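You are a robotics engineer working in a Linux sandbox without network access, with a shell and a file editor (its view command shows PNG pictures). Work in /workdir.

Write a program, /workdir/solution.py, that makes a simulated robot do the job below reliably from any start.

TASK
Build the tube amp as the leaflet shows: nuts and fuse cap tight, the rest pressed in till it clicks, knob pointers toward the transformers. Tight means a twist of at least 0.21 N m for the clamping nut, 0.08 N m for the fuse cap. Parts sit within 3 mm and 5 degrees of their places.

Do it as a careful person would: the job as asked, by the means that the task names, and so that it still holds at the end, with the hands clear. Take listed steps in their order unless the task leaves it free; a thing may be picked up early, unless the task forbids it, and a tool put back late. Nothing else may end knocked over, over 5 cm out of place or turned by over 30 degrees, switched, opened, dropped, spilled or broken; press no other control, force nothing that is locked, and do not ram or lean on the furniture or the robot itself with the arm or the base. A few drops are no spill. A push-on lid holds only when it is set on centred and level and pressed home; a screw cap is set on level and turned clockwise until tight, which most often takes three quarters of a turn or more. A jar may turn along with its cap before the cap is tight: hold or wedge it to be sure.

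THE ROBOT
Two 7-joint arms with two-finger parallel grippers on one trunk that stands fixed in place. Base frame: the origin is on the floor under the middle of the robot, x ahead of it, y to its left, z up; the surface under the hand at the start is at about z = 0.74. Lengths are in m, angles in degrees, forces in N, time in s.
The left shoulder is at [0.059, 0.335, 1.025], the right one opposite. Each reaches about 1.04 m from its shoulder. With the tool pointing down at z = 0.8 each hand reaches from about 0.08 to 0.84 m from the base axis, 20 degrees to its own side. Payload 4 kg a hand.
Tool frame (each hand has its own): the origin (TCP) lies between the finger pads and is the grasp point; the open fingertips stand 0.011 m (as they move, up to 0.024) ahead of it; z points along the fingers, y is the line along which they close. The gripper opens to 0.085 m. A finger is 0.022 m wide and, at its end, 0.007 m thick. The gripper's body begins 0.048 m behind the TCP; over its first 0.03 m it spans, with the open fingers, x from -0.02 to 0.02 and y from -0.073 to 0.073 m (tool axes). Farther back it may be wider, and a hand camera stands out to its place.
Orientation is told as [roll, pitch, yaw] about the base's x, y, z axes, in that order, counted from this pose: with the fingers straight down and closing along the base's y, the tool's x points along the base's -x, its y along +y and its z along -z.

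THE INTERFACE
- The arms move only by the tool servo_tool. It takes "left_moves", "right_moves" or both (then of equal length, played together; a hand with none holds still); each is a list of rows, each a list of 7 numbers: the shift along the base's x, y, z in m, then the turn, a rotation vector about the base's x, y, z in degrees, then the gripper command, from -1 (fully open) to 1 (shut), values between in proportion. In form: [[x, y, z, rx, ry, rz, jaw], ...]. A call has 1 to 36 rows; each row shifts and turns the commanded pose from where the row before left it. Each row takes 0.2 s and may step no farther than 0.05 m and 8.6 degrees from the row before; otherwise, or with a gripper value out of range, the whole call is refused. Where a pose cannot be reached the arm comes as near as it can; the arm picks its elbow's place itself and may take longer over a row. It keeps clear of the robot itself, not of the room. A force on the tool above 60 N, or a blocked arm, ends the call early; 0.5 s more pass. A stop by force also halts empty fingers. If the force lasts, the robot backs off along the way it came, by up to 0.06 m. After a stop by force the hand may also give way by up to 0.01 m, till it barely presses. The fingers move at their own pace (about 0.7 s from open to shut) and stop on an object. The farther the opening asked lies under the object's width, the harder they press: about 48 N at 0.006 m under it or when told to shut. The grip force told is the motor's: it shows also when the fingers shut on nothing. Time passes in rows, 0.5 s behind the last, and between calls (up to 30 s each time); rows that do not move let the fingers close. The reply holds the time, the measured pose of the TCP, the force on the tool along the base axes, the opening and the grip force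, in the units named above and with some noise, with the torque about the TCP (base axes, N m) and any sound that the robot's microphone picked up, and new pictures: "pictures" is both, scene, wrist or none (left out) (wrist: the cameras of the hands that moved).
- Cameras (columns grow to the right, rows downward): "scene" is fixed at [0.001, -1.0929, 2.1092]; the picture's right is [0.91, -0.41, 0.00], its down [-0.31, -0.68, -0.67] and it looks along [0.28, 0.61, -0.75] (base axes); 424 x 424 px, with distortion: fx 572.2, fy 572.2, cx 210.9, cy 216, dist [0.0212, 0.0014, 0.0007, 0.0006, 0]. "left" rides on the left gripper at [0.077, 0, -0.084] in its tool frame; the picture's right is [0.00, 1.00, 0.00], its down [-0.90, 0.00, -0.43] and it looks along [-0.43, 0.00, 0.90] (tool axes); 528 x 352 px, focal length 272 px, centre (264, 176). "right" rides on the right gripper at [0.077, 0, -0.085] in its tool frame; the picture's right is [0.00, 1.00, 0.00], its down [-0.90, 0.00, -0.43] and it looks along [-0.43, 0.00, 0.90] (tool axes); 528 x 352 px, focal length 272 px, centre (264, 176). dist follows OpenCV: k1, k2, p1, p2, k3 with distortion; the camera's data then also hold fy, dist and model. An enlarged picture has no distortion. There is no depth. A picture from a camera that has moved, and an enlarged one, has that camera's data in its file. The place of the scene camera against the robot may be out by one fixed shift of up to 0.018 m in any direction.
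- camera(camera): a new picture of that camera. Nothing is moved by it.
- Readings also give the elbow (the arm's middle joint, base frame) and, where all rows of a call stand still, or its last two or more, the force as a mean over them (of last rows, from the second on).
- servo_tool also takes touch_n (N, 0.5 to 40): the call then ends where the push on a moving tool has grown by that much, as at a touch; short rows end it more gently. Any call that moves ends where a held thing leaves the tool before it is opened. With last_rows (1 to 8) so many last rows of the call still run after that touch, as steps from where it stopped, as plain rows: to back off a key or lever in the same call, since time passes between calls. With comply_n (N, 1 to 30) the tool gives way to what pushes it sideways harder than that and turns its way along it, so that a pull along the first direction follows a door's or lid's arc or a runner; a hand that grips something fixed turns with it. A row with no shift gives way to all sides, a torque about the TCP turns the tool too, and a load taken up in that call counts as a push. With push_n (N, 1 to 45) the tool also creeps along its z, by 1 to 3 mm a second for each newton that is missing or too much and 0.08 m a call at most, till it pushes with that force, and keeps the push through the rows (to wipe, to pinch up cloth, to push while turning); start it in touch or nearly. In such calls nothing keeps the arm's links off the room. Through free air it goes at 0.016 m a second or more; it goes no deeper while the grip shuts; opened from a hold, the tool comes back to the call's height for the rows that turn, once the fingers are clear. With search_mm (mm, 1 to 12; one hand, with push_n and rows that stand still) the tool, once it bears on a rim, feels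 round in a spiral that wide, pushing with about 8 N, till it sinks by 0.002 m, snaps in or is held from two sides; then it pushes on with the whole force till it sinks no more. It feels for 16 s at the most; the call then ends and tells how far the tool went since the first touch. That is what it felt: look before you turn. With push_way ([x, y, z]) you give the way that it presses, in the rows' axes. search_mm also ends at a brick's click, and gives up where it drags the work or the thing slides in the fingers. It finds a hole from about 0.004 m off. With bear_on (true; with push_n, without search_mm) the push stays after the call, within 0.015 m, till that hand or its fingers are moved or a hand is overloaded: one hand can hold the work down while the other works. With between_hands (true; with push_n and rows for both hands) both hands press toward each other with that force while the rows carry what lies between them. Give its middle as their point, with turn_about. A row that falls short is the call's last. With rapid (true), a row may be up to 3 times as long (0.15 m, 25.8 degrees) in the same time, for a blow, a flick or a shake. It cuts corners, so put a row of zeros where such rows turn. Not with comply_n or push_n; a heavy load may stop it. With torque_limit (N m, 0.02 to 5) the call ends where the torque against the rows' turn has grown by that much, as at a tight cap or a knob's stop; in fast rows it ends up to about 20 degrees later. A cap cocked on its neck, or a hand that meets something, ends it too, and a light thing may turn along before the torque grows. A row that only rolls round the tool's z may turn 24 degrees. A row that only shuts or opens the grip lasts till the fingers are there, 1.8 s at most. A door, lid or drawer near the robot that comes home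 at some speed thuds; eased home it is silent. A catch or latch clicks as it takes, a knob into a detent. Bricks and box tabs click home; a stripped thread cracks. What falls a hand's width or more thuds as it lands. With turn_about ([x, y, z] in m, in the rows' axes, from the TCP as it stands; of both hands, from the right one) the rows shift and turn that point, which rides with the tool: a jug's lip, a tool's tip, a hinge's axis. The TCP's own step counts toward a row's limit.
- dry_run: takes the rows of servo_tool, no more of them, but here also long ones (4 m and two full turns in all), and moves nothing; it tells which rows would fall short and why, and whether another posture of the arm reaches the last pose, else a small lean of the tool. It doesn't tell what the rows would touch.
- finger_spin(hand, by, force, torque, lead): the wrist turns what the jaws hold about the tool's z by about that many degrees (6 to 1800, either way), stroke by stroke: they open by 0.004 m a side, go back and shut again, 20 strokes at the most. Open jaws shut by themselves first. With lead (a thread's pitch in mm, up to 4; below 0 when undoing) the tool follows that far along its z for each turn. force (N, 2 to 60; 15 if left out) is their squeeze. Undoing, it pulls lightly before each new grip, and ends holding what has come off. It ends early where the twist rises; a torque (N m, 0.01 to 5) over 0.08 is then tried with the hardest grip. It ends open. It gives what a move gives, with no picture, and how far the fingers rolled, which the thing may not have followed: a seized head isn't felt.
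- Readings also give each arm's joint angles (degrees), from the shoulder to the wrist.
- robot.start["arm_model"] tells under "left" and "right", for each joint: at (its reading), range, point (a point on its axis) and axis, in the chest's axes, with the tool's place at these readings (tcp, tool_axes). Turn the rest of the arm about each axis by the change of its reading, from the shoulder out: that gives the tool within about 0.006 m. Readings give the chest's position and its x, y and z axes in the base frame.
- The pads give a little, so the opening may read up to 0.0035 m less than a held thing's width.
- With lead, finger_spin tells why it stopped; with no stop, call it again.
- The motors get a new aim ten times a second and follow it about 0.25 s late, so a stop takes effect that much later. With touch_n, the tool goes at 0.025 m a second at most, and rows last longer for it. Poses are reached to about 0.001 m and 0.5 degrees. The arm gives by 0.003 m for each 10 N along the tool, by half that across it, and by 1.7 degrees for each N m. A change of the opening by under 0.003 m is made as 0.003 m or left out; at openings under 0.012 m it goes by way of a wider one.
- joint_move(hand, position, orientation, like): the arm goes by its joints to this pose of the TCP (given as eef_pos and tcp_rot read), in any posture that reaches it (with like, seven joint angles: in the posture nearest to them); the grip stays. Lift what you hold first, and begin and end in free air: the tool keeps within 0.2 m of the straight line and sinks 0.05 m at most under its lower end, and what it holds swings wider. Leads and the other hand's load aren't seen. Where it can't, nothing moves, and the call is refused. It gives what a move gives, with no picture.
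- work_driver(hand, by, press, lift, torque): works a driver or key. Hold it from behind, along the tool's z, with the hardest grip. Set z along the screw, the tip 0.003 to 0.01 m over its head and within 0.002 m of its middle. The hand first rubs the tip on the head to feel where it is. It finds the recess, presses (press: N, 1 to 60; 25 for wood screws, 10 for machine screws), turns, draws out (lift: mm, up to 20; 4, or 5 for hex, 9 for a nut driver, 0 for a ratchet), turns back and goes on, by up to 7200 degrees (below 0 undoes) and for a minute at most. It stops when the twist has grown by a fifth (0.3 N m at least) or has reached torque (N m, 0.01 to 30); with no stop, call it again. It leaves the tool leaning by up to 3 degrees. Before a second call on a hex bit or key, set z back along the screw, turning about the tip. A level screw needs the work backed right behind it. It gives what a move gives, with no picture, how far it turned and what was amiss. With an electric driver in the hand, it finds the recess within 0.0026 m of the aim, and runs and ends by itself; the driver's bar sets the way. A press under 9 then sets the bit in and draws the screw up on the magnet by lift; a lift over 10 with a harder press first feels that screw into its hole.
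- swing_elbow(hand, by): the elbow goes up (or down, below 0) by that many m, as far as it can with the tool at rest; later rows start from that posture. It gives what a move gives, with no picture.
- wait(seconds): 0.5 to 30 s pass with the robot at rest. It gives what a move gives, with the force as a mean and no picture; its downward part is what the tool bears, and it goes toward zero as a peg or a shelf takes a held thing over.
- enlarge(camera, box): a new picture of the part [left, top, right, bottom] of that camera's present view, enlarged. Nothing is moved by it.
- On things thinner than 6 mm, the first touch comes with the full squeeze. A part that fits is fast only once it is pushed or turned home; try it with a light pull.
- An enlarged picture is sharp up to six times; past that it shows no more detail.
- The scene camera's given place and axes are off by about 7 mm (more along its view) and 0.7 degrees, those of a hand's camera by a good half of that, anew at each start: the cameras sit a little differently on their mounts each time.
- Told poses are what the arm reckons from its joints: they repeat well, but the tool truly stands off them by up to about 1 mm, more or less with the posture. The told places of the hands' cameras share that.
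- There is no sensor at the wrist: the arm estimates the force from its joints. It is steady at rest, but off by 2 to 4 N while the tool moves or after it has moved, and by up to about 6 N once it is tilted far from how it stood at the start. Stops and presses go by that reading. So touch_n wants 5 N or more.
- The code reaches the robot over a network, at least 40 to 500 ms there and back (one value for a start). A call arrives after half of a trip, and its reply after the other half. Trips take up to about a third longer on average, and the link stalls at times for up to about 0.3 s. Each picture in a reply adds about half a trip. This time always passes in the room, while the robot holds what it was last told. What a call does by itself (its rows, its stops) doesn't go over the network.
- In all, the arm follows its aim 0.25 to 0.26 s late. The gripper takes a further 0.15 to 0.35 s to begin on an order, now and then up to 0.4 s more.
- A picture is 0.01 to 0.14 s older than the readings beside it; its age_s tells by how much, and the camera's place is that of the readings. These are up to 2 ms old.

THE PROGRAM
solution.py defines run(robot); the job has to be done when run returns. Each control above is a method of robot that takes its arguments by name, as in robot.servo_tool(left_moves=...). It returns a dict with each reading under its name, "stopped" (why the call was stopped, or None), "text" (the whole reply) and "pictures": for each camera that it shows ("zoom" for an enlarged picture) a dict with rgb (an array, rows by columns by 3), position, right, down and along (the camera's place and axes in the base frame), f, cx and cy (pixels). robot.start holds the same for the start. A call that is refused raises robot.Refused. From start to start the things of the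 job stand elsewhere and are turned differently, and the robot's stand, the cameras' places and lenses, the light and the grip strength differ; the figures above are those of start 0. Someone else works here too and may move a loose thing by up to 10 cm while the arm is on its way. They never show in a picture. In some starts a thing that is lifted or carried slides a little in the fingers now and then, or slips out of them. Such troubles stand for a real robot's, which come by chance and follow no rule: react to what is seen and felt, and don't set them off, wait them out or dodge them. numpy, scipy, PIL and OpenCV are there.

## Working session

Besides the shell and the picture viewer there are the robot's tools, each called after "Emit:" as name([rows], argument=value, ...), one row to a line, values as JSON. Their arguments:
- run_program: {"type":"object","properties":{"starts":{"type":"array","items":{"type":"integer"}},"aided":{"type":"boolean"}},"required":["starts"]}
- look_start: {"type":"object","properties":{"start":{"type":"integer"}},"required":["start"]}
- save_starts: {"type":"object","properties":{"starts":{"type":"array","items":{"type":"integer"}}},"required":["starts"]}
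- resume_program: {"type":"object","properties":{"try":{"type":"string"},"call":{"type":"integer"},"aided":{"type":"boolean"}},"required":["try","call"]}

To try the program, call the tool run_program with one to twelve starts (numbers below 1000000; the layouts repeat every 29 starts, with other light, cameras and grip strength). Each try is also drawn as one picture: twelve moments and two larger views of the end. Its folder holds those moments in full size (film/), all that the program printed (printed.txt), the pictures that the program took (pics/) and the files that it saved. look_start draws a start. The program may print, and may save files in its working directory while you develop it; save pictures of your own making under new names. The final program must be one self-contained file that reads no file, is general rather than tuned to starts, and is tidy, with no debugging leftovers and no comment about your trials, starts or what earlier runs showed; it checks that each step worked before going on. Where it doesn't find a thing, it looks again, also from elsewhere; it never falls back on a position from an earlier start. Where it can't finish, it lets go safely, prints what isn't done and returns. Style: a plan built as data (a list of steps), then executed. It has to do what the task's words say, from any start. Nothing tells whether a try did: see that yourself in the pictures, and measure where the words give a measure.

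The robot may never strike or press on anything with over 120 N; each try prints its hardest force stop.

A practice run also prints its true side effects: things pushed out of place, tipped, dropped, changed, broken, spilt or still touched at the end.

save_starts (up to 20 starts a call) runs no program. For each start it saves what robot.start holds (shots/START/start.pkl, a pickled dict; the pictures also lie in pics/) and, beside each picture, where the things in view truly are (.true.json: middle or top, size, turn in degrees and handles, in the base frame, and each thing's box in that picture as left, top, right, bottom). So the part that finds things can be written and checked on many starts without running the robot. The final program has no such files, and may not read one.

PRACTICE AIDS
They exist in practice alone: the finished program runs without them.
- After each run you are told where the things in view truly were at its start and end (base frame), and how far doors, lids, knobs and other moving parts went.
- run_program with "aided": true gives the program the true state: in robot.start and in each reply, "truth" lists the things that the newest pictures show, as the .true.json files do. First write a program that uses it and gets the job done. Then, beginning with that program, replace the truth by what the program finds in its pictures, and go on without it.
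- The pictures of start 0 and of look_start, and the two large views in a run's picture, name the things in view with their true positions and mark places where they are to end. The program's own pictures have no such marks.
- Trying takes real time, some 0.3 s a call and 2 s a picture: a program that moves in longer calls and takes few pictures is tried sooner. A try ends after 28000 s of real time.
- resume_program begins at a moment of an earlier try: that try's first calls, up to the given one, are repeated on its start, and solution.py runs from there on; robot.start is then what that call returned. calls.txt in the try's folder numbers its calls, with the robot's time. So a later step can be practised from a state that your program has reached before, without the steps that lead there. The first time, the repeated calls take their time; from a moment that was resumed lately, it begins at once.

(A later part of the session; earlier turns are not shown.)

```bash
cd /workdir && cat src/50_arm.py src/70_bench.py src/80_planner.py
```

```text
# ---------------------------------------------------------------- the arms

JOINT_LIMITS = np.array([175, 126, 175, 145, 175, 117, 175])
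UPPER_ARM, FOREARM, WRIST_TO_TCP, LINK_RADIUS = 0.4208, 0.3143, 0.3095, 0.07
SWIVELS = np.arange(-90, 91, 10)        # the elbow's way round, from straight up to the outside
STILL = np.zeros(6)
HALF_TURN = np.diag([-1.0, -1.0, 1.0])


def euler_zyz(matrices):
    """Both sets of z-y-z angles for each rotation."""
    found = []
    for sign in (1, -1):
        m = matrices * sign
        found.append([np.arctan2(m[..., 1, 2], m[..., 0, 2]),
                      np.arccos(np.clip(matrices[..., 2, 2], -1, 1)) * sign,
                      np.arctan2(m[..., 2, 1], -m[..., 2, 0])])
    return np.degrees(np.moveaxis(found, 1, -1))


class Linkage:
    """An arm's kinematics, good to about a centimetre: enough to choose postures by."""

    def __init__(self, shoulder, sign):
        self.shoulder, self.sign = shoulder, sign
        self.signs = np.array([-sign, 1, sign, 1, sign, 1, sign])

    def links(self, postures):
        """The elbow, the wrist and the tool's axes at each posture."""
        angles = np.radians(postures * self.signs)
        upper = Rotation.from_euler("ZYZ", angles[:, :3]).as_matrix()
        fore = upper @ Rotation.from_rotvec(np.outer(angles[:, 3], Y)).as_matrix()
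        tool = fore @ Rotation.from_euler("ZYZ", angles[:, 4:]).as_matrix() @ HALF_TURN
        elbow = self.shoulder + UPPER_ARM * upper[:, :, 2]
        return elbow, elbow + FOREARM * fore[:, :, 2], tool

    def tools(self, postures):
        _, wrists, tools = self.links(postures)
        return [Pose(wrist + WRIST_TO_TCP * tool[:, 2], tool) for wrist, tool in zip(wrists, tools)]

    def balls(self, postures):
        """The room that the upper arm and the forearm take up at each posture."""
        elbow, wrist, _ = self.links(postures)
        points = [self.shoulder + (elbow - self.shoulder) * k for k in (0.5, 0.75, 1)]
        points += [elbow + (wrist - elbow) * k for k in (0.25, 0.5, 0.75, 1)]
        return np.dstack([np.stack(points, 1), np.full((len(elbow), len(points)), LINK_RADIUS)])

    def postures(self, tool):
        """Joint angles for a tool pose, for all swivels and branches; None if it is out of reach."""
        span = tool.p - WRIST_TO_TCP * tool.z - self.shoulder
        length = np.linalg.norm(span)
        if not 0.25 < length < UPPER_ARM + FOREARM - 0.006:
            return None
        up, outward, ahead = axes(span, Z).T
        along = (UPPER_ARM ** 2 - FOREARM ** 2 + length ** 2) / (2 * length)
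        swivel = np.radians(SWIVELS)[:, None]
        aside = np.cos(swivel) * up - np.sin(swivel) * outward * self.sign
        upper = (along * ahead + np.sqrt(UPPER_ARM ** 2 - along ** 2) * aside) / UPPER_ARM
        fore = (span - UPPER_ARM * upper) / FOREARM
        hinge = unit(np.cross(upper, fore))
        upper_axes, fore_axes = (np.stack([np.cross(hinge, z), hinge, z], 2) for z in (upper, fore))
        bend = np.full((len(SWIVELS), 1), angle(upper[0], fore[0]))
        wrists = euler_zyz(fore_axes.transpose(0, 2, 1) @ tool.R @ HALF_TURN)
        return np.vstack([np.hstack([shoulder, bend, wrist]) for shoulder in euler_zyz(upper_axes)
                          for wrist in wrists]) * self.signs

    @staticmethod
    def strain(postures):
        """A cost for each posture from postures(): near a limit, stretched, or with the elbow down."""
        margin = (JOINT_LIMITS - abs(postures)).min(1)
        cost = np.maximum(25 - margin, 0) ** 2 / 150 + np.maximum(30 - postures[:, 3], 0) / 10
        cost += np.tile((SWIVELS - 10) / 60, 4) ** 2 + np.maximum(15 - abs(postures[:, 5]), 0) / 20
        return np.where(margin > 4, cost, np.inf)


class Trouble(Exception):
    """Something did not go as it should."""


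class Refusal(Trouble):
    """The robot would not make a move."""


class Arm:
    """One arm, with its gripper and its camera."""

    def __init__(self, robot, side):
        self.robot, self.side = robot, side
        self.sign = 1 if side == "left" else -1
        chest = np.array(robot.start["chest position"])
        self.linkage = Linkage(chest + [0.06, 0.33 * self.sign, 0], self.sign)
        self.mount = Pose()         # where the camera truly sits against its told place
        self.chassis = None         # where this arm sees the chassis
        self.jaw = -1.0
        self.load = None            # the part in the fingers, with its pose in the tool frame
        self.clicked = False
        self.read(robot.start)
        self.aim = self.tool

    def read(self, reply):
        turned = Rotation.from_euler("xyz", reply[self.side + "_tcp_rot"], degrees=True)
        self.tool = Pose(reply[self.side + "_eef_pos"], turned.as_matrix() @ DOWN)
        self.joints = np.array(reply[self.side + "_joint angles"])
        self.opening = reply[self.side + "_width"]
        self.force = np.array(reply[self.side + "_force"])
        self.stopped, self.text = reply["stopped"], reply["text"]
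        self.clicked = self.clicked or "click" in self.text
        if self.stopped:
            self.aim = self.tool

    def balls(self):
        """The room that the hand and its load take up, in the tool frame."""
        spheres = hand_balls(round(self.opening, 3))
        if self.load is None:
            return spheres
        return np.vstack([spheres, carried(self.load.kind.skin, self.load.pose)])

    def rows(self, rows, **options):
        """Runs rows of shifts and turns; tells whether all of them were done."""
        rows = [[*map(float, row), self.jaw] for row in rows]
        for first in range(0, len(rows), 36):
            moves = {self.side + "_moves": rows[first:first + 36]}
            self.read(self.robot.servo_tool(**moves, **options))
            if self.stopped:
                return False
        return True

    def slide(self, goal, step=0.02, rest=0, **options):
        """Moves the tool straight to goal and lets it rest for so many rows."""
        change = np.concatenate([goal.p - self.aim.p, turn_vector(goal.R @ self.aim.R.T)])
        count = int(max(np.linalg.norm(change[:3]) / step, np.linalg.norm(change[3:]) / 7)) + 1
        self.aim = goal
        return self.rows([change / count] * count + [STILL] * rest, **options)

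    def swing(self, goal, posture):
        """Moves by the joints."""
        angles = Rotation.from_matrix(goal.R @ DOWN).as_euler("xyz", degrees=True)
        try:
            reply = self.robot.joint_move(hand=self.side, position=goal.p.tolist(),
                                          orientation=angles.tolist(), like=posture.tolist())
        except self.robot.Refused as reason:
            raise Refusal(f"the {self.side} arm cannot go there: {reason}") from None
        self.aim = goal
        self.read(reply)
        if self.stopped:
            raise Trouble(f"the {self.side} arm was stopped: {self.stopped}")

    def grip(self, opening):
        self.jaw = float(np.clip(1 - 2 * opening / FULL_OPENING, -1, 1))
        self.rows([STILL])

    def rest(self):
        self.read(self.robot.wait(seconds=0.5))

    def press(self, force, floor):
        """Bears straight down, harder and harder, till a click, that force or the height floor."""
        free, attitude = self.force, self.aim.R
        for _ in range(14):
            felt = self.force - free
            print("  press", felt.round(1), round((self.tool.p[2] - floor) / MM, 1), ((self.aim.p - self.tool.p) / MM).round(1), turn_vector(self.tool.R @ attitude.T).round(1), self.clicked)
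            if self.clicked or felt[2] > force - 1.5 or self.tool.p[2] < floor:
                break
            shift = np.clip([felt[0] / 5, felt[1] / 5, (felt[2] - force - 1) / 1.8], -6, 2) * MM
            if not self.slide(self.aim.shifted(shift), 0.003, rest=3):
                break
        self.slide(Pose(self.tool.p, attitude), 0.005, rest=2)

    def relax(self, free):
        """Takes off the push that is left after a search; free is the force without it."""
        for _ in range(6):
            felt = self.force - free
            if np.linalg.norm(felt) < 3.5:
                break
            self.rows([np.append(felt / [4, 4, 1.8], [0, 0, 0]) * MM / 3] * 3 + [STILL] * 2)
        self.aim = Pose(self.tool.p, self.aim.R)

    def sees(self, target, radius=0.0):
        """Whether a level disc round target is in the camera's view, clear of the fingers."""
        points = self.tool.inner(target + radius * np.array([X, Y, -X, -Y]))
        local = (CAMERA @ self.mount).inner(points)
        inside = (FOCAL * abs(local[:, :2]) < PICTURE / 2 * local[:, 2:]).all()
        return inside and not hand_shadow(self.opening).hides(points, CAMERA.p).any()

    def photo(self, target=None, span=None):
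        """A picture; with a target, enlarged so that its height takes in span there."""
        if target is None:
            data = self.robot.camera(camera=self.side)["pictures"][self.side]
        else:
            local = (self.tool @ CAMERA @ self.mount).inner(target)
            half = np.clip(FOCAL * span / 2 / local[2] / PICTURE[1], 1 / 12, 0.5) * PICTURE
            centre = np.clip(PICTURE / 2 + FOCAL * local[:2] / local[2], half, PICTURE - half)
            box = np.rint([*(centre - half), *(centre + half)]).astype(int).tolist()
            data = self.robot.enlarge(camera=self.side, box=box)["pictures"]["zoom"]
        return Picture(data, self.side, self.tool, self.opening, self.mount, target)
# ---------------------------------------------------------------- the bench, and ways through it

PARKED = np.array([0.0, -15, 0, 60, 0, 60, 0])      # the posture of the arm that is not at work
ROBOT_STAND = solids(Box((-200, -450, -600), (130, 450, -270)), Box((-120, -70, -300), (50, 70, 800)),
                     *(Box((5, y - 55, -300), (115, y + 55, 60)) for y in (-330, 330)))


class Bench:
    """What is known of the room, with the two arms in it. One arm works at a time."""

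    def __init__(self, robot):
        self.arms = [Arm(robot, "left"), Arm(robot, "right")]
        self.chest = Pose(robot.start["chest position"])
        self.active = None
        self.frame = Pose([0.45, -0.1, 0.8])        # a wary guess, till the chassis is found
        self.leaflet = None
        self.loose, self.mounted = [], []

    def other(self, arm):
        return self.arms[self.arms[0] is arm]

    def surroundings(self):
        if self.leaflet is None:
            stands = [self.frame @ place(150, y, -60) for y in (-140, 140)]
        else:
            stands = [self.leaflet]
        return Group([(FLOORS, self.frame), (SURROUNDINGS, self.frame), (ROBOT_STAND, self.chest)]
                     + [(LEAFLET_STAND, stand @ Pose(R=LEAFLET_LEAN)) for stand in stands])

    def fixtures(self):
        """The chassis with what is mounted on it, and the racks."""
        return Group([(CHASSIS, self.frame), (FITTINGS, self.frame)]
                     + [(part.kind.body, part.pose) for part in self.mounted])

    def obstacles(self, without=None):
        """All that a hand can meet."""
        return Group([(self.surroundings(), Pose()), (self.fixtures(), Pose())]
                     + [(part.kind.body, part.pose) for part in self.loose if part is not without])

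    def room(self, arm, other_posture=PARKED):
        """All that an arm's links can meet."""
        linkage, posture = self.other(arm).linkage, other_posture[None]
        hand = carried(BODY_BALLS[BODY_BALLS[:, 3] > 0.02], linkage.tools(posture)[0])
        spheres = np.vstack([linkage.balls(posture)[0], hand])
        return Group([(self.surroundings(), Pose())] + [(Ball(r), Pose(p)) for *p, r in spheres])

    @staticmethod
    def postures(arm, tools, room):
        """Postures at the first tool pose from which the others are in easy reach, with costs."""
        families = [arm.linkage.postures(tool) for tool in tools]
        if any(family is None for family in families):
            return np.zeros((0, 7)), np.zeros(0)
        families = np.array(families)
        spheres = arm.linkage.balls(families[:, :len(SWIVELS)].reshape(-1, 7))
        spheres = spheres.reshape(len(tools), len(SWIVELS), -1, 4)
        hands = np.array([tool.outer(-0.1 * Z) for tool in tools])[:, None, None]
        to_hand = np.linalg.norm(spheres[:, :, :2, :3] - hands, axis=3).min(2) - 0.15
        gaps = np.tile(np.minimum(clearance(room, spheres, 0.05), to_hand).min(0), 4)
        change = abs(families - families[0]).max((0, 2))
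        costs = np.max([Linkage.strain(family) for family in families], 0)
        costs += np.where(gaps > 0.015, (0.05 - gaps) * 50, np.inf)
        costs += np.where(change < 50, np.maximum(change - 25, 0) / 15, np.inf)
        return families[0][costs < np.inf], costs[costs < np.inf]

    @staticmethod
    def nearest(options, start):
        """The best of those postures for an arm that comes from start, with its cost."""
        postures, costs = options
        if len(costs) == 0:
            return None, np.inf
        change = abs(postures - start)
        costs = costs + change.max(1) / 150 + change[:, :6].sum(1) / 400
        return postures[costs.argmin()], costs.min()

    def route(self, arm, start, goal, obstacles, room, error=np.zeros(3), detours=3):
        """Postures that lead from start to goal in the clear; None if none are found.

        error is how far the tool truly is from where the linkage puts it at start.
        """
        shares = np.linspace(0, 1, int(abs(goal - start).max() / 2.5) + 3)[:, None]
        path = start + (goal - start) * shares
        tools = [tool.shifted(error * (1 - s)) for tool, s in zip(arm.linkage.tools(path), shares)]
        hand = arm.balls()
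        gaps = np.minimum(clearance(obstacles, np.array([carried(hand, tool) for tool in tools])),
                          clearance(room, arm.linkage.balls(path)))
        places = np.array([tool.p for tool in tools])
        ends = [gaps[k] + 0.2 * np.linalg.norm(places - places[k], axis=1) for k in (0, -1)]
        lack = np.minimum(np.minimum(*ends), 0.025) - 2 * MM - gaps
        if lack.max() <= 0:
            bow = np.linalg.norm(places - places[0] - (places[-1] - places[0]) * shares, axis=1)
            if bow.max() < 0.14 and places[:, 2].min() > places[[0, -1], 2].min() - 0.03:
                return [goal]
            vias, detours = [path[len(path) // 2]], detours + 1
        elif detours:
            k = lack.argmax()
            away = np.clip(self.frame.p + [-0.08, 0, 0] - places[k], -0.1, 0.1) * [1, 1, 0]
            vias = [self.nearest(self.postures(arm, [tools[k].shifted(shift)], room), path[k])[0]
                    for shift in (0.08 * Z, away + 0.15 * Z)]
        else:
            return None
        for via in vias:
            if via is None or clearance(obstacles, carried(hand, arm.linkage.tools(via[None])[0])) < 0.01:
                continue
            first = self.route(arm, start, via, obstacles, room, error, detours - 1)
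            second = first and self.route(arm, via, goal, obstacles, room, detours=detours - 1)
            if second:
                return first + second
        return None

    def follow(self, arm, goal, posture, roundabout=False):
        """Takes an arm to a posture along a clear route."""
        room = self.room(arm, self.other(arm).joints)
        obstacles = Group([(self.obstacles(), Pose())]
                          + [member for member in room.members if isinstance(member[0], Ball)])
        error = arm.tool.p - arm.linkage.tools(arm.joints[None])[0].p
        route = None if roundabout else self.route(arm, arm.joints, posture, obstacles, room, error)
        if route is None:
            high = np.append(PARKED[:6], (arm.joints[6] + posture[6]) / 2)
            legs = [self.route(arm, arm.joints, high, obstacles, room, error),
                    self.route(arm, high, posture, obstacles, room)]
            if not all(legs):
                raise Trouble(f"no clear way for the {arm.side} arm")
            route, roundabout = legs[0] + legs[1], True
        try:
            for via in route[:-1]:
                arm.swing(arm.linkage.tools(via[None])[0], via)
            arm.swing(goal, posture)
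        except Refusal:
            if roundabout:
                raise
            self.follow(arm, goal, posture, roundabout=True)

    def park(self, arm):
        if abs(arm.joints - PARKED)[[1, 3, 5]].max() > 12:
            posture = np.append(PARKED[:6], np.clip(arm.joints[6], -150, 150))
            self.follow(arm, arm.linkage.tools(posture[None])[0], posture)

    def travel(self, arm, tools, posture=None):
        """Takes an arm to the first tool pose, in a posture that serves for the others too."""
        self.park(self.other(arm))
        self.active = arm
        if posture is None:
            posture, _ = self.nearest(self.postures(arm, tools, self.room(arm)), arm.joints)
        if posture is None:
            raise Trouble(f"out of the {arm.side} arm's reach")
        self.follow(arm, tools[0], posture)
# ---------------------------------------------------------------- choosing grasps

APPROACH, LIFT = 0.08, 0.07     # the straight ways to a grasp and up from it
RELEASE = 8 * MM                # how much wider than the part the fingers open to let go

# How far the tool may lean from the part's axis, by where the part is to go, and at what cost.
SEAT_LEANS = {0: 0, 15: 2.2, 30: 2.9, 45: 4, 60: 5.6}
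STANDING_LEANS = {0: 0, 15: 0.1, 30: 0.3, 45: 0.6, 60: 1}
LYING_LEANS = {30: 2.3, 45: 0, 60: 0, 75: 0, 90: 0, 110: 0, 135: 0, 150: 2.3}


def backed(tool, distance):
    return tool.shifted(-distance * tool.z)


@dataclass(eq=False)
class Hold:
    """A way to have a part in the fingers."""
    tool: Pose              # in the part's frame
    width: float
    lean: float
    cost: float


@dataclass
class Move:
    """One pick and place."""
    arm: Arm
    hold: Hold
    opening: float          # on the way to the grasp
    posture: np.ndarray     # at the start of that way
    goal: Pose              # of the part
    cost: float
    final: bool = False


@functools.lru_cache(maxsize=None)
def pinches(kind, lean, face):
    """Where the pads can take a part by faces this wide (mm), the best first.

    Gives the height on its axis, its depth between the pads, a cost, and a number that like ones share.
    """
    low, high = kind.waist
    sine, cosine = np.sin(np.radians(lean)), np.cos(np.radians(lean))
    grid = np.mgrid[low - 8:high + 9, -8:16] if lean else np.mgrid[high:high + 0.5, 4:26]
    height, depth = grid.reshape(2, -1, 1)
    across, along = np.mgrid[-face / 2:face / 2:5j if face else 1j, low + 0.25:high:0.5].reshape(2, -1)
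    back = depth + (along - height) * cosine + across * sine
    touched = (abs((along - height) * sine - across * cosine) < 10.5) & (back > 0.7) & (back < 30)
    length, shares = touched.mean(1) * (high - low), touched / (touched.sum(1)[:, None] + 1e-9)
    off_middle = shares @ along - (low + high) / 2
    cost = (np.maximum(0, min(18, high - low) - length) / 5) ** 2 + abs(off_middle * sine) / 30
    cost += abs((shares * back).sum(1) - 11) / 10
    order = [k for k in cost.argsort() if length[k] >= 4]
    family = depth[order, 0] // 3 * 100 + np.rint(off_middle[order] / (1 if face else 9))
    return height[order, 0] * MM, depth[order, 0] * MM, cost[order], family


def holds(part, leans, upright):
    """The ways to take a part as it lies; upright asks that its foot stay clear of the fingers."""
    kind, up = part.kind, part.pose.R.T @ Z
    if kind is LINK:
        rolls = [(90 * k, kind.widths[k % 2], kind.widths[1 - k % 2]) for k in range(4)]
    else:
        rolls = [(np.degrees(np.arctan2(up[1], up[0])) + roll, kind.widths[0], 0)
                 for roll in range(0, 360, 15)]
    floor, foot = (kind.skin[:, :3] @ up).min(), max(kind.bottom, (kind.waist[0] - 4.5) * MM)
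    for (roll, width, face), lean in itertools.product(rolls, {*leans, *(-lean for lean in leans)}):
        attitude = turn(Z, roll) @ turn(Y, lean) @ DOWN
        tilt, skew = angle(-attitude[:, 2], up), abs(90 - angle(attitude[:, 1], up))
        if tilt > 63 or skew > (47 if lean == 0 else 32):
            continue
        heights, depths, costs, families = pinches(kind, abs(lean), face)
        tips = np.outer(heights, Z) + np.outer(depths, attitude[:, 2])
        extent = attitude[:, :2] * [PAD_HALF_WIDTH, (width / 2 + 7) * MM]
        clear = tips @ up - abs(up @ extent).sum() > floor + 0.9 * MM
        if upright:
            clear &= tips[:, 2] - abs(Z @ extent).sum() > foot + 0.9 * MM
        clear = np.flatnonzero(clear)
        for k in clear[np.unique(families[clear], return_index=True)[1]]:
            cost = costs[k] + (tilt / 60) ** 2 + (skew / 25) ** 2 * (lean != 0)
            tool = Pose(tips[k] - attitude[:, 2] * fingertip(width * MM), attitude)
            yield Hold(tool, width * MM, abs(lean), cost)


class Planner:
    """Finds the next move of a loose part on its way to its seat."""

    def __init__(self, bench, part, step):
        self.bench, self.part, self.step = bench, part, step
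        self.fixed = Group([(bench.surroundings(), Pose()), (bench.fixtures(), Pose())])
        self.obstacles = bench.obstacles(without=part)
        self.rooms = {arm: bench.room(arm) for arm in bench.arms}
        self.known = {}

    def cached(self, function, tool, *more):
        key = (function, np.round(tool.p, 4).tobytes(), (np.round(tool.R, 2) + 0).tobytes(), *more)
            self.known[key] = function(tool, *more)

    def crowding(self, tool, width, opening):
        """A cost for how little room the hand has; it may brush a loose part, but nothing else."""
        spheres = np.array([carried(hand_balls(round(gap, 3)), tool) for gap in (width, opening)])
        if clearance(self.fixed, spheres, 2 * MM).min() < 0.7 * MM:
            return np.inf
        gap = clearance(self.obstacles, spheres[1] + [0, 0, 4 * MM, 0], 5 * MM)
        gap = min(gap, clearance(self.obstacles, spheres[1], 2 * MM) + 3 * MM)
        return ((5 * MM - gap) / (2 * MM)) ** 2 if gap > -4 * MM else np.inf

    def way_in(self, tool, width):
        """The best opening on the way to a grasp, with its cost."""
        own = carried(hand_balls(round(width + 0.01, 3)), self.part.pose.inverse() @ tool)
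        if clearance(solids(self.part.kind.body), own[own[:, 3] > 7 * MM]) < 3 * MM:
            return np.inf, None
        options = []
        for spare, cost in ((12 * MM, 0), (6 * MM, 1.5)):
            options.append((cost + self.crowding(tool, width, width + spare), width + spare))
            if options[0][0] < 1.5:
                break
        return min(options)

    def pick_postures(self, tool, arm):
        tools = [backed(tool, APPROACH), tool, tool.shifted(LIFT * Z)]
        return self.bench.postures(arm, tools, self.rooms[arm])

    def place_postures(self, tool, arm, rise):
        tools = [tool.shifted(rise * Z), tool, backed(tool, 0.06)]
        return self.bench.postures(arm, tools, self.rooms[arm])

    def placing(self, arm, hold, goals, start, bound=np.inf):
        """The best of the goals for a held part: its cost and the part's pose."""
        best = bound, None
        for extra, goal in goals:
            if extra >= best[0]:
                continue
            tool = goal @ hold.tool
            cost = extra + self.cached(self.crowding, tool, hold.width, hold.width + RELEASE)
            if cost < best[0]:
                options = self.cached(self.place_postures, tool, arm, self.rise(goal))
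                cost += self.bench.nearest(options, start)[1]
                if cost < best[0]:
                    best = cost, goal
        return best

    def rise(self, goal):
        """How far above its goal a part is brought, so that it clears what stands around."""
        tops = [part.pose.p[2] + part.kind.top for part in self.bench.mounted]
        if goal.p[2] < self.bench.frame.p[2] + 5 * MM:
            return LIFT
        top = max(tops + [self.bench.frame.p[2] + 0.037])
        return round(top + 0.02 - goal.p[2] - self.part.kind.bottom, 3)

    def moves(self, goals_for, leans):
        """The best move that takes the part to one of goals_for(hold), or None; leans have costs."""
        bench, best, tried = self.bench, None, 0
        options = holds(self.part, leans, upright=goals_for != self.lying)
        for hold in sorted(options, key=lambda hold: hold.cost + leans[hold.lean]):
            own = hold.cost + leans[hold.lean]
            bound = best.cost if best else 40
            if own > bound - 2 or best and tried > 60:
                break
            grasp = self.part.pose @ hold.tool
            crowded, opening = self.cached(self.way_in, grasp, hold.width)
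            for arm in bench.arms if own + crowded < bound else []:
                start = arm.joints if arm is bench.active else PARKED
                posture, effort = bench.nearest(self.cached(self.pick_postures, grasp, arm), start)
                cost = own + crowded + effort + 1.5 * (arm is not bench.active)
                if cost < bound:
                    tried += 1
                    rest, goal = self.placing(arm, hold, goals_for(hold), posture, bound - cost)
                    if goal:
                        best = Move(arm, hold, opening, posture, goal, cost + rest)
                        bound = best.cost
        return best

    def seats(self, hold):
        """The poses in which the part may sit in its socket."""
        kind, seat = self.part.kind, self.bench.frame @ self.step.seat
        roll = np.degrees(np.arctan2(-hold.tool.R[0, 1], hold.tool.R[1, 1]))
        spins = np.arange(0, 360, 360 / kind.symmetry) if kind.symmetry else np.arange(0, 360, 15) - roll
        return [(0, seat @ Pose(R=turn(Z, spin))) for spin in spins]

    def spots(self):
        """Free places on the mat, each with a cost."""
        bench, kind = self.bench, self.part.kind
        grid = bench.frame.outer(np.mgrid[-0.145:0.09:0.015, -0.31:0.32:0.015, -0.04:0:1].reshape(3, -1).T)
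        things = Group([(bench.fixtures(), Pose())]
                       + [(part.kind.body, part.pose) for part in bench.loose if part is not self.part])
        gaps = things.distance(grid, kind.body.reach + 0.035) - kind.body.reach
        costs = (0.035 - gaps) * 60 + 3 * np.linalg.norm(grid - self.part.pose.p, axis=1)
        for arm in bench.arms:
            costs += np.maximum(0.32 - np.linalg.norm((grid - arm.linkage.shoulder)[:, :2], axis=1), 0) * 40
        costs[gaps < 0.004] = np.inf
        found = []
        while len(found) < 3 and costs.min() < np.inf:
            best = grid[costs.argmin()]
            found.append((costs.min(), best + Z * (bench.frame.p[2] + MAT_LEVEL - best[2])))
            costs[np.linalg.norm(grid - best, axis=1) < 0.07] = np.inf
        return found

    def rests(self, up, hold):
        """Poses on free places of the mat, with this direction of the part's frame upward."""
        level_part = axes(up, np.cross(hold.tool.R[:, 1], up)).T
        height = -(self.part.kind.skin[:, :3] @ up).min()
        return [(cost, Pose(spot + Z * height, turn(Z, yaw) @ level_part))
                for cost, spot in self.spots for yaw in range(0, 360, 30)]

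    def standing(self, hold):
        return self.rests(Z, hold)

    def lying(self, hold):
        up = unit(np.cross(hold.tool.R[:, 1], Z))
        options = self.rests(up if up @ hold.tool.z < 0 else -up, hold)
        return [(cost + self.awkwardness(goal), goal) for cost, goal in options]

    def awkwardness(self, pose):
        """A cost for taking a lying part aslant from its top end."""
        slant = unit(pose.z + Z)
        lack = self.bench.frame.p[2] + MAT_LEVEL + 0.031 - pose.p[2]
        tool = Pose(pose.p + slant * lack / slant[2], axes(-slant, Z))
        return min(self.cached(self.slant_cost, tool, arm) for arm in self.bench.arms)

    def slant_cost(self, tool, arm):
        efforts = self.pick_postures(tool, arm)[1]
        return self.crowding(tool, 0.03, 0.045) + min(efforts, default=np.inf)

    def next_move(self, detours):
        """Straight to the seat if that goes well; otherwise to a better pose on the mat."""
        best = self.moves(self.seats, {0: 0} if self.step.torque else SEAT_LEANS)
        if best:
            best.final = True
        stages = [(self.standing, STANDING_LEANS, 6), (self.lying, LYING_LEANS, 12)]
        for goals_for, leans, penalty in stages[self.part.kind is LINK:]:
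            penalty *= 1 + detours
            if best and best.cost < penalty + 3:
                break
            move = self.moves(goals_for, leans)
            if move and (best is None or move.cost + penalty < best.cost):
                best = move
                best.cost += penalty
        return best
```

```bash
cd /workdir && cat src/75_lookout.py src/90_job.py dev.py
```

```text
# ---------------------------------------------------------------- looking

SIGHT = unit(CAMERA.R @ [0, -0.15, 1])      # a line of sight that is well clear of the fingers
PART_LEVEL = -0.036                         # where the middle of a loose part mostly lies


def viewpoint(target, distance, yaw, pitch):
    """The tool pose at which the camera looks at target."""
    attitude = turn(Z, yaw) @ turn(Y, pitch) @ DOWN
    return Pose(target - attitude @ (CAMERA.p + SIGHT * distance), attitude)


def likeness(eye, target, pictures):
    """How many of the pictures saw target from about the same direction as eye."""
    return sum(np.exp(-(angle(eye - target, p.eye.p - target) / 18) ** 2) for p in pictures)


class Lookout:
    """Keeps the bench's knowledge up to date with the hand cameras."""

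    def __init__(self, bench):
        self.bench, self.spotter = bench, Spotter()

    def stand_by(self, target, distances, before, arms=None, shape=None):
        """Takes an arm to where its camera sees target, from another side than before."""
        bench, options = self.bench, []
        obstacles, fixtures = bench.obstacles(), bench.fixtures()
        marks = target[None] + 0.005 * Z if shape is None else shape
        for arm in arms or bench.arms:
            room = bench.room(arm)
            across = max(0, (bench.frame.p[1] - target[1]) * arm.sign - 0.03)
            start = arm.joints if arm is bench.active else PARKED
            for distance, yaw, pitch in itertools.product(distances, range(0, 360, 30), (0, -18, 25)):
                tool = viewpoint(target, distance, yaw, pitch)
                eye = tool.outer(CAMERA.p)
                cost = 4 * likeness(eye, target, before) + 6 * fixtures.hides(marks, eye).mean()
                cost += 15 * (distance - distances[0]) + 15 * across + (arm is not bench.active)
                options.append((cost, arm, tool, room, start))
        ranked = []
        for cost, arm, tool, room, start in sorted(options, key=lambda option: option[0]):
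            if len(ranked) > 3 and cost > min(ranked, key=lambda option: option[0])[0]:
                break
            if clearance(obstacles, carried(arm.balls(), tool)) > 0.02:
                posture, effort = bench.nearest(bench.postures(arm, [tool], room), start)
                if posture is not None:
                    ranked.append((cost + effort, arm, tool, posture))
        if not ranked:
            raise Trouble("no place to look from")
        _, arm, tool, posture = min(ranked, key=lambda option: option[0])
        bench.travel(arm, [tool], posture)
        arm.rest()
        return arm

    def spot_chassis(self, arm):
        """Looks for the chassis from where the arm stands; its pose, or None."""
        for x, y in itertools.product((0.46, 0.6), (0, -0.13, 0.13)):
            target = np.array([x, y, self.bench.frame.p[2]])
            if not arm.sees(target):
                continue
            for sighting in self.spotter.sightings(arm.photo(target, 0.2)):
                if sighting.label is not MIDDLE_OCTAL:
                    continue
                middle = meeting_point([sighting], target[2] + 5 * MM) - 5 * MM * Z
                pictures = [arm.photo(), arm.photo(middle, 0.2)]
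                guess = Pose(middle, axes(Z, common_axis([sighting]))) @ MIDDLE_OCTAL.inverse()
                fits = [fit_chassis(guess @ Pose(R=turn(Z, yaw)), pictures, [5, 5, 5, 0.5, 0.5, 4], 0.012)
                        for yaw in (-12, -6, 0, 6, 12)]
                best = max(fits, key=lambda fit: fit.support)
                if best.support > 0.35:
                    return level(best.pose)
        return None

    def find_chassis(self):
        bench, before = self.bench, []
        frame = self.spot_chassis(bench.arms[0]) or self.spot_chassis(bench.arms[1])
        while frame is None and len(before) < 5:
            arm = self.stand_by(np.array([0.52, 0, 0.8]), [0.36], before, bench.arms[1:])
            before.append(arm.photo())
            frame = self.spot_chassis(arm)
        if frame is None:
            raise Trouble("the chassis is not to be seen")
        bench.frame = frame

    def calibrate(self, arm):
        """Finds how the arm's camera sits, from views of the chassis in several attitudes."""
        bench, views = self.bench, []
        for yaw, pitch in ((10, -20), (90, 30), (180, 35), (190, -10), (265, 25), (50, 0), (140, 0)):
            if len(views) == 5:
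                break
            try:
                bench.travel(arm, [viewpoint(bench.frame.p, 0.27, yaw * arm.sign, pitch)])
            except Trouble:
                continue
            arm.rest()
            pictures = [arm.photo(), arm.photo(bench.frame.p, 0.19)]
            fit = fit_chassis(bench.frame, pictures, [5, 5, 5, 0.5, 0.5, 1], 0.01)
            if fit.support > 0.4:
                views.append((pictures[0].told, fit.pose))
        if len(views) < 3:
            raise Trouble(f"the {arm.side} camera cannot be calibrated")
        arm.mount, arm.chassis = solve_mount(views)
        bench.frame = arm.chassis.toward(bench.other(arm).chassis or arm.chassis, 0.5)

    def find_leaflet(self):
        bench, pictures = self.bench, []
        for y in (-0.13, 0.13, -0.2, 0.2):
            target = bench.frame.outer([0.19, y, -0.02])
            pictures.append(self.stand_by(target, [0.36, 0.42], pictures).photo())
            fit = fit_leaflet(bench.frame, pictures) if len(pictures) % 2 == 0 else None
            if fit and fit.support > 0.35:
                bench.leaflet = fit.pose
                return

    def survey(self, targets, before=()):
        """Looks at each target from two sides and takes in what lies there."""
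        bench, taken = self.bench, [[] for _ in targets]
        fixtures = bench.fixtures()
        for first, target in enumerate(targets):
            for _ in range(2):
                if len(taken[first]) >= 2:
                    break
                earlier = taken[first] + [p for p in before if np.allclose(p.target, target)]
                try:
                    arm = self.stand_by(target, [0.3, 0.36], earlier)
                except Trouble:
                    break
                eye = arm.tool.outer(CAMERA.p)
                for spot, pictures in zip(targets, taken):
                    fresh = len(pictures) < 2 and likeness(eye, spot, pictures) < 0.5
                    open_view = angle(eye - spot, Z) < 38 and not fixtures.hides(spot[None], eye)[0]
                    if spot is target or fresh and open_view and arm.sees(spot, 0.075):
                        pictures.append(arm.photo(spot, 0.21))
        pictures = sum(taken, [])
        self.study(pictures)
        return pictures

    def survey_bench(self, before=()):
        bench = self.bench
        side = bench.active.sign
        spots = [(x, y * side, PART_LEVEL)
                 for k, y in enumerate((0.42, 0.28, 0.14, 0, -0.14, -0.28, -0.42))
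                 for x in (-0.17, -0.05, 0.07, 0.18)[::(-1) ** k] if abs(x) > 0.1 or abs(y) > 0.2]
        return self.survey(list(bench.frame.outer(spots)), before)

    def study(self, pictures):
        """Brings the list of loose parts into line with these pictures."""
        bench = self.bench
        sightings = [s for picture in pictures for s in self.spotter.sightings(picture)
                     if all(s.miss(part.pose.p) > 0.01 for part in bench.mounted)]
        found = []
        for kind in KINDS:
            own = [s for s in sightings if s.label is kind]
            for same, point in gather(own, bench.frame.p[2] + PART_LEVEL):
                part = Part(kind, Pose(point, axes(common_axis(same))), sum(s.score for s in same))
                found.append((part, same))
        fixtures, fresh = bench.fixtures(), []
        for part, same in sorted(found, key=lambda entry: -entry[0].trust):
            rivals = [new for new, _ in fresh] + (bench.loose if len(same) == 1 else [])
            if part.trust > 0.45 and not any(overlap(part, rival, same) for rival in rivals):
                fresh.append((part, same))
        kept = [old for old in bench.loose if not any(overlap(old, new) for new, _ in fresh)
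                and sum(self.in_view(old, picture, fixtures) for picture in pictures) < 2]
        bench.loose = kept + [part for part, _ in fresh]
        for part, same in fresh:
            views = [s.picture for s in sorted(same, key=lambda s: -s.score)[:3]]
            fit = fit_part(part.kind, part.pose, views, self.around(part))
            part.pose, part.support, part.views = fit.pose, fit.support, views
            part.sureness = sum(s.way * s.score for s in same) @ fit.pose.z
            part.trust = min(part.trust, 1.5) * fit.support
        bench.loose = [part for part in bench.loose if part.support > 0.25]

    @staticmethod
    def in_view(part, picture, fixtures):
        point = part.pose.p[None] + 0.005 * Z
        return picture.shows(point, 40)[0] and not fixtures.hides(point, picture.eye.p)[0]

    def around(self, part):
        """What may hide a part from a camera."""
        near = [other for other in self.bench.loose
                if other is not part and np.linalg.norm(other.pose.p - part.pose.p) < 0.1]
        return Group([(self.bench.fixtures(), Pose())] + [(o.kind.body, o.pose) for o in near])

    def inspect(self, part):
        """Takes a close look at a part; gives it as it lies now, or None if it is gone."""
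        bench, pictures, arms = self.bench, [], None
        while len(pictures) < 4:
            target = part.pose.p
            shape = carried(part.kind.skin, part.pose)[:, :3]
            arm = self.stand_by(target, [0.23, 0.29], pictures, arms, shape[shape[:, 2] > target[2]])
            pictures.append(arm.photo(target, 0.13))
            arms = [arm]
            if len(pictures) < 2:
                continue
            self.study(pictures)
            near = [new for new in bench.loose if new.kind is part.kind and new.views[0] in pictures]
            if not near:
                if len(pictures) > 2:
                    break
                continue
            part = min(near, key=lambda new: np.linalg.norm(new.pose.p - target))
            sure = part.kind in REVERSIBLE or part.sureness > 3
            if len(part.views) > 1 and part.support > 0.3 and (sure or len(pictures) == 4):
                return part
        bench.loose = [other for other in bench.loose if other is not part]
        return None

    def confirm(self, part, picture):
        """Checks by one more picture that a part still lies there, and refines its pose."""
        around = self.around(part)
        own = [view for view in part.views if view.side == picture.side] or part.views
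        fit = fit_part(part.kind, part.pose, own + [picture], around, rough=False)
        alone = fit_solid(part.kind.look, fit.pose, [picture], [0.4, 0.4, 0.4, 0.3, 0.3, 0.01],
                          1.2 * MM, around)
        if alone.support < 0.55 * part.support or np.linalg.norm(alone.pose.p - part.pose.p) > 3 * MM:
            raise Trouble(f"the {part.kind.name} is no longer where it was")
        part.pose = fit.pose

    def check_load(self, arm):
        """Sees how the part sits in the fingers."""
        load = arm.load
        picture = arm.photo(arm.tool.outer(load.pose.p), 2 * load.kind.body.reach + 0.03)
        centre = Pose(load.pose.p)
        solid = Group([(load.kind.look, centre.inverse() @ load.pose)])
        tight = fit_solid(solid, arm.tool @ centre, [picture], [.3, .2, .3, .2, .5, .2], 1.2 * MM)
        fit = fit_solid(solid, arm.tool @ centre, [picture], [2, .3, 2, .3, 4, .3], 4 * MM)
        change = (arm.tool @ centre).inverse() @ fit.pose
        if fit.support > max(0.3, tight.support + 0.08):
            load.pose = centre @ change @ centre.inverse() @ load.pose
        if load.kind is KNOB:
            spun = fit_solid(solids(POINTER), arm.tool @ load.pose, [picture], [.3, .3, .3, .1, .1, 4], 1.5 * MM)
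            print("  spin", round(spun.support, 2), turn_vector((arm.tool @ load.pose).R.T @ spun.pose.R).round(1))
        print("  load", round(tight.support, 2), round(fit.support, 2), (change.p / MM).round(1), turn_vector(change.R).round(1), (fit.doubt[[0, 2]] / MM).round(2), np.degrees(fit.doubt[4]).round(2))

    def check_chassis(self, arm, step):
        """The chassis as this arm sees it near a socket, in its present posture."""
        picture = arm.photo(arm.chassis.outer(step.socket.p), 0.11)
        around = Group([(part.kind.body, part.pose) for part in self.bench.mounted]
                       + [(arm.load.kind.body, arm.tool @ arm.load.pose)])
        fit = fit_solid(CHASSIS, arm.chassis, [picture], [1, 1, 0.1, 0.01, 0.01, 0.02], 2 * MM,
                        around, wobble=0.01 * MM)
        print("  chassis", round(fit.support, 2), (arm.chassis.inner(fit.pose.p) / MM).round(2))
        return fit.pose if fit.support > 0.25 else arm.chassis


def overlap(part, other, sightings=()):
    """Whether two findings must be of the same thing."""
    apart = np.linalg.norm(part.pose.p - other.pose.p)
    if len(sightings) == 1:
        apart = sightings[0].miss(other.pose.p)
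    return apart < (0.018 if part.kind is other.kind else 0.01)
# ---------------------------------------------------------------- handling the parts

class Builder:
    """Carries out the steps."""

    def __init__(self, robot):
        self.bench = Bench(robot)
        self.lookout = Lookout(self.bench)

    def prepare(self):
        self.lookout.find_chassis()
        for arm in self.bench.arms:
            self.lookout.calibrate(arm)
        self.lookout.find_leaflet()
        self.lookout.survey_bench()

    def fetch(self, step, detours):
        """A loose part for this step, as a close look shows it, with its next move."""
        bench = self.bench
        for known in sorted((p for p in bench.loose if p.kind is step.kind), key=lambda p: -p.trust):
            part = self.lookout.inspect(known)
            move = part and Planner(bench, part, step).next_move(detours)
            if move:
                return part, move
        raise Trouble("no part that can be taken")

    def pick(self, part, move):
        arm, hold, bench = move.arm, move.hold, self.bench
        bench.travel(arm, [backed(part.pose @ hold.tool, APPROACH)], move.posture)
        arm.grip(move.opening)
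        self.lookout.confirm(part, arm.photo(part.pose.p, 0.11))
        grasp = part.pose @ hold.tool
        arm.slide(backed(grasp, 0.025), rest=2)
        if not arm.slide(grasp, rest=3, touch_n=10):
            arm.slide(backed(grasp, APPROACH))
            raise Trouble("the fingers met something on the way to the " + part.kind.name)
        missed = grasp.inner(arm.tool.p) * [1, 0, 1]
        arm.grip(0)
        arm.rest()
        if not -4.5 * MM < arm.opening - hold.width < 2.5 * MM:
            arm.grip(max(move.opening, arm.opening + 6 * MM))
            arm.slide(backed(grasp, APPROACH))
            raise Trouble(f"the fingers did not close on the {part.kind.name}")
        bench.loose.remove(part)
        arm.load = Part(part.kind, hold.tool.inverse().shifted(-missed))
        arm.slide(grasp.shifted(0.02 * Z), 0.007)
        arm.slide(grasp.shifted(LIFT * Z))

    def bring(self, arm, goal, rise):
        tool = goal @ arm.load.pose.inverse()
        self.bench.travel(arm, [tool.shifted(rise * Z), tool, backed(tool, 0.06)])

    def let_go(self, arm, width):
        part = Part(arm.load.kind, arm.tool @ arm.load.pose, trust=2, support=0.5)
        arm.load = None
        self.bench.loose.append(part)
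        arm.grip(width + RELEASE)
        arm.rest()
        arm.slide(backed(arm.aim, 0.06), 0.01)
        return part

    def put_down(self, arm, move):
        self.bring(arm, move.goal, LIFT)
        arm.rest()
        self.lookout.check_load(arm)
        tool = move.goal @ arm.load.pose.inverse()
        arm.slide(tool.shifted(0.012 * Z), rest=2)
        arm.slide(tool.shifted(-1 * MM * Z), 0.003, rest=2, touch_n=7)
        self.let_go(arm, move.hold.width)

    def insert(self, arm, move, step, rise):
        """Lowers the held part into its socket; gives the seat as this arm sees it."""
        self.bring(arm, move.goal, rise)
        spin = (self.bench.frame @ step.seat).inverse() @ move.goal
        hover = (step.depth * MM + 0.015) * Z
        arm.slide((move.goal @ arm.load.pose.inverse()).shifted(hover), rest=4)
        self.lookout.check_load(arm)
        seat = self.lookout.check_chassis(arm, step) @ step.seat @ spin
        tool = seat @ arm.load.pose.inverse()
        entry = tool.shifted((step.depth + 3) * MM * Z)
        arm.slide(entry, 0.005, rest=4)
        free, arm.clicked = arm.force, False
        aimed = tool.shifted((entry.p - arm.tool.p) * [1, 1, 0])
        arm.slide(aimed.shifted(-3 * MM * Z), 0.003, rest=3, touch_n=8)
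        print("  touch", ((arm.tool.p - tool.p) / MM).round(1), (arm.force - free).round(1), arm.clicked)
        if not step.torque and (arm.tool.p - tool.p)[2] > max(step.depth - 20, 0.7 * step.depth) * MM:
            arm.rows([STILL] * 5, push_n=10, search_mm=4, push_way=[0, 0, -1])
            print("  search", ((arm.tool.p - tool.p) / MM).round(1), arm.force - free, arm.clicked)
            arm.relax(free)
        arm.slide(Pose(arm.tool.p, tool.R), rest=2)
        return seat

    def screw(self, arm, step, seat):
        tool = seat @ arm.load.pose.inverse()
        for _ in range(3):
            arm.read(arm.robot.finger_spin(hand=arm.side, by=1440, force=25, torque=step.torque * 1.4, lead=1))
            print("  screw", ((arm.tool.p - tool.p) / MM).round(1), arm.stopped)
            if arm.stopped:
                break
        arm.aim = arm.tool

    def press_home(self, part, arm):
        """Presses on a part's top with the closed fingertips."""
        bench = self.bench
        top = part.pose.outer(part.kind.top * Z)
        width = 0.028 if part.kind is TRANSFORMER else 0
        options = []
        for yaw in range(0, 360, 30):
            tool = Pose(top + Z * fingertip(width), turn(Z, yaw) @ DOWN)
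            tools = [tool.shifted(0.04 * Z), tool]
            posture, cost = bench.nearest(bench.postures(arm, tools, bench.room(arm)), arm.joints)
            if clearance(bench.obstacles(without=part), carried(hand_balls(width), tool)) > 3 * MM:
                options.append((cost, yaw, tools, posture))
        _, _, tools, posture = min(options)
        arm.grip(width)
        bench.travel(arm, tools, posture)
        arm.slide(tools[1].shifted(0.015 * Z), rest=3)
        arm.slide(tools[1].shifted((tools[1].p - arm.tool.p) * [1, 1, 0] - 3 * MM * Z), 0.003, rest=2, touch_n=7)
        print("  top", ((arm.tool.p - tools[1].p) / MM).round(1), arm.force.round(1))
        arm.slide(Pose(arm.tool.p, tools[1].R), rest=2)
        arm.press(47, tools[1].p[2] - 4 * MM)
        arm.slide(tools[0])

    def mount(self, arm, move, step, rise):
        bench = self.bench
        seat = self.insert(arm, move, step, rise)
        if step.torque:
            self.screw(arm, step, seat)
        elif step.kind is not FUSE:
            arm.press(24, (seat @ arm.load.pose.inverse()).p[2] - 4 * MM)
        part = self.let_go(arm, move.hold.width)
        part.pose = seat
        if not (step.torque or step.kind in REVERSIBLE or arm.clicked):
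            self.press_home(part, arm)
        bench.loose.remove(part)
        pictures = []
        for _ in range(2):
            pictures.append(self.lookout.stand_by(seat.p + 0.01 * Z, [0.23, 0.29], pictures, [arm]).photo(seat.p, 0.14))
        fit = fit_part(part.kind, seat, pictures, self.lookout.around(part))
        print("  seen", (seat.inner(fit.pose.p) / MM).round(1), round(angle(fit.pose.z, Z), 1), turn_vector(seat.R.T @ fit.pose.R)[2].round(1), round(fit.support, 2), arm.clicked)
        bench.mounted.append(part)

    def recover(self):
        for arm in self.bench.arms:
            if arm.load:
                width = arm.opening
                arm.slide(arm.tool.shifted(0.05 * Z))
                planner = Planner(self.bench, arm.load, PLAN[0])
                hold = Hold(arm.load.pose.inverse(), width, 0, 0)
                planner.part = Part(arm.load.kind, arm.tool @ arm.load.pose)
                _, goal = planner.placing(arm, hold, planner.standing(hold) + planner.lying(hold), arm.joints)
                self.put_down(arm, Move(arm, hold, 0, None, goal, 0))

    def do(self, step):
        for detours in range(4):
            try:
                part, move = self.fetch(step, detours)
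                rise = Planner(self.bench, part, step).rise(move.goal)
                self.pick(part, move)
                if move.final:
                    self.mount(move.arm, move, step, rise)
                    return True
                self.put_down(move.arm, move)
            except Trouble as trouble:
                print(f"{step.kind.name}: {trouble}")
                self.recover()
                if "no part" in str(trouble):
                    if detours:
                        return False
                    self.lookout.survey_bench()
        return False


def run(robot):
    builder = Builder(robot)
    builder.prepare()
    for step in PLAN:
        print(step.kind.name, builder.do(step))
"""dev harness: logs calls, keeps pictures and state"""
import sys,os,time,pickle,traceback,builtins
os.environ['OPENBLAS_NUM_THREADS']='1'
sys.path.insert(0,'/workdir')
import numpy as np,cv2
cv2.setNumThreads(0)
import sol
np.set_printoptions(precision=2,suppress=True,linewidth=200)
LOG=None;N=[0];T=[0]
def log(*a): LOG.write(' '.join(str(x) for x in a)+'\n');LOG.flush()
class Proxy:
    def __init__(s,r): s._r=r;s.start=r.start;s.Refused=r.Refused
    def __getattr__(s,name):
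        f=getattr(s._r,name)
        def call(**k):
            try: r=f(**k)
            except s.Refused as x: N[0]+=1;log(f'#{N[0]}',name,'REFUSED',x,{a:np.round(b,3) if not isinstance(b,str) else b for a,b in k.items()});raise
            N[0]+=1;T[0]=r.get('t',T[0])
            if name in('camera','enlarge'): return r
            h=k.get('hand') or ('left' if 'left_moves' in k else 'right' if 'right_moves' in k else LAST[0]);LAST[0]=h
            m=k.get(h+'_moves');o={a:b for a,b in k.items() if a not in('hand','position','orientation','like',h+'_moves')}
            ex=[l for l in r['text'].split('\n') if l and not l.startswith(('left','right','chest','t:'))]
            log(f"#{N[0]} t{r['t']:.0f} {name[:5]} {h[0]}",f"n{len(m)} {(np.sum(m,0)[:3]*1e3).round(1)} j{m[-1][6]:.2f}" if m else '',o or '','->',(np.array(r[h+'_eef_pos'])*1e3).round(1),'w%.1f'%(r[h+'_width']*1e3),'F',np.round(r[h+'_force']),*( ['q',np.round(r[h+'_joint angles']).astype(int)] if name=='joint_move' else []),(r['stopped'] or '')[:0],[e.replace('; the commanded pose now lies on the row\'s line, as far along as the tool got','') for e in ex] or '')
            return r
        return call
LAST=['left']
def hook(cls,name,after=None,before=None):
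    f=getattr(cls,name)
    def g(self,*a,**k):
        if before: before(self,*a,**k)
        r=f(self,*a,**k)
        if after: after(self,r,*a,**k)
        return r
    setattr(cls,name,g)
def pp(p): return (p.p,p.R)
def parts(L): return [(sol.KINDS.index(p.kind),pp(p.pose),p.support,p.trust) for p in L]
B=[None]
def desc(p):
    q=B[0].bench.frame.inverse()@p.pose
    return f"{p.kind.name} {(q.p*1e3).round(1)} tilt {sol.angle(q.z,sol.Z):.0f} az {np.degrees(np.arctan2(q.z[1],q.z[0])):.0f} sup {p.support:.2f} sure {p.sureness:.1f} n{len(p.views)}"
def state(name):
    b=B[0].bench
    pickle.dump(dict(n=N[0],frame=pp(b.frame),leaflet=b.leaflet and pp(b.leaflet),loose=parts(b.loose),mounted=parts(b.mounted),active=b.active and b.active.side,
        arms=[(pp(a.mount),a.chassis and pp(a.chassis),a.jaw,pp(a.aim)) for a in b.arms]),open(f'state_{name}.pkl','wb'))
def restore(b,path):
    S=pickle.load(open(path,'rb'));P=lambda x:x and sol.Pose(*x);mk=lambda L:[sol.Part(sol.KINDS[k],P(q),t,s) for k,q,s,t in L]
    b.frame,b.leaflet,b.loose,b.mounted=P(S['frame']),P(S['leaflet']),mk(S['loose']),mk(S['mounted'])
    for a,(m,c,j,aim) in zip(b.arms,S['arms']):
        a.mount,a.chassis,a.jaw,a.aim=P(m),P(c),j,P(aim)
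        if a.side==S['active']: b.active=a
    N[0]=S['n']
def install():
    global LOG
    LOG=open('log.txt','w');PF=open('pics.pkl','wb');K=[0]
    sol.print=lambda *a:(log(*a),builtins.print(*a) if str(a[0]).startswith('FAILED') else None)
    def photo(arm,p,*a,**k):
        b=B[0].bench;p.i=K[0];K[0]+=1
        pickle.dump(dict(jpg=cv2.imencode('.jpg',p.rgb[...,::-1],[cv2.IMWRITE_JPEG_QUALITY,95,cv2.IMWRITE_JPEG_SAMPLING_FACTOR,cv2.IMWRITE_JPEG_SAMPLING_FACTOR_444])[1],f=p.f,c=p.centre,told=pp(p.told),mount=pp(arm.mount),tool=pp(p.tool),opening=p.opening,side=p.side,target=p.target,n=N[0],
            by=sys._getframe(2).f_code.co_name,load=arm.load and parts([arm.load])[0],loose=parts(b.loose),mounted=parts(b.mounted),frame=pp(b.frame)),PF);PF.flush()
    hook(sol.Arm,'photo',photo)
    hook(sol.Builder,'__init__',lambda s,r,*a:B.__setitem__(0,s))
    hook(sol.Builder,'prepare',lambda s,r:[log('frame',s.bench.frame.p*1e3,[a.chassis.p*1e3 for a in s.bench.arms],'leaflet',s.bench.leaflet and s.bench.frame.inner(s.bench.leaflet.p)*1e3)]+[log('  ',desc(p)) for p in s.bench.loose])
    hook(sol.Lookout,'inspect',lambda s,r,p:log(f'  inspect pic{K[0]-1}',desc(r) if r else 'GONE '+p.kind.name))
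    hook(sol.Planner,'next_move',lambda s,m,*a:log('  move',m and f"{m.arm.side} lean {m.hold.lean} cost {m.cost:.1f} {'seat' if m.final else 'stage'} open {m.opening*1e3:.0f} goal {(s.bench.frame.inner(m.goal.p)*1e3).round()} up {m.goal.z[2]:.0f}"))
    def step(s,st):
        i=[x is st for x in sol.PLAN].index(True);state(i);log(f'=== step {i} {st.kind.name} call {N[0]} t {T[0]:.0f} cpu {time.process_time():.0f} pic{K[0]}')
    hook(sol.Builder,'do',before=step)
def run(robot,resume=None,steps=None):
    install();robot=Proxy(robot)
    try:
        if resume is None and steps is None: return sol.run(robot)
        b=sol.Builder(robot)
        if resume: restore(b.bench,resume)
        else: b.prepare()
        for i in steps:
            try: ok=b.do(sol.PLAN[i])
            except Exception:
                log(traceback.format_exc());ok=False
                for a in b.bench.arms:
                    if a.load: a.load=None;a.grip(a.opening+.01)
            if not ok: sol.print('FAILED',i,sol.PLAN[i].kind.name)
    except BaseException: log(traceback.format_exc());raise
    finally: log(f'END call {N[0]} t {T[0]:.0f} cpu {time.process_time():.0f}');state('end')
```

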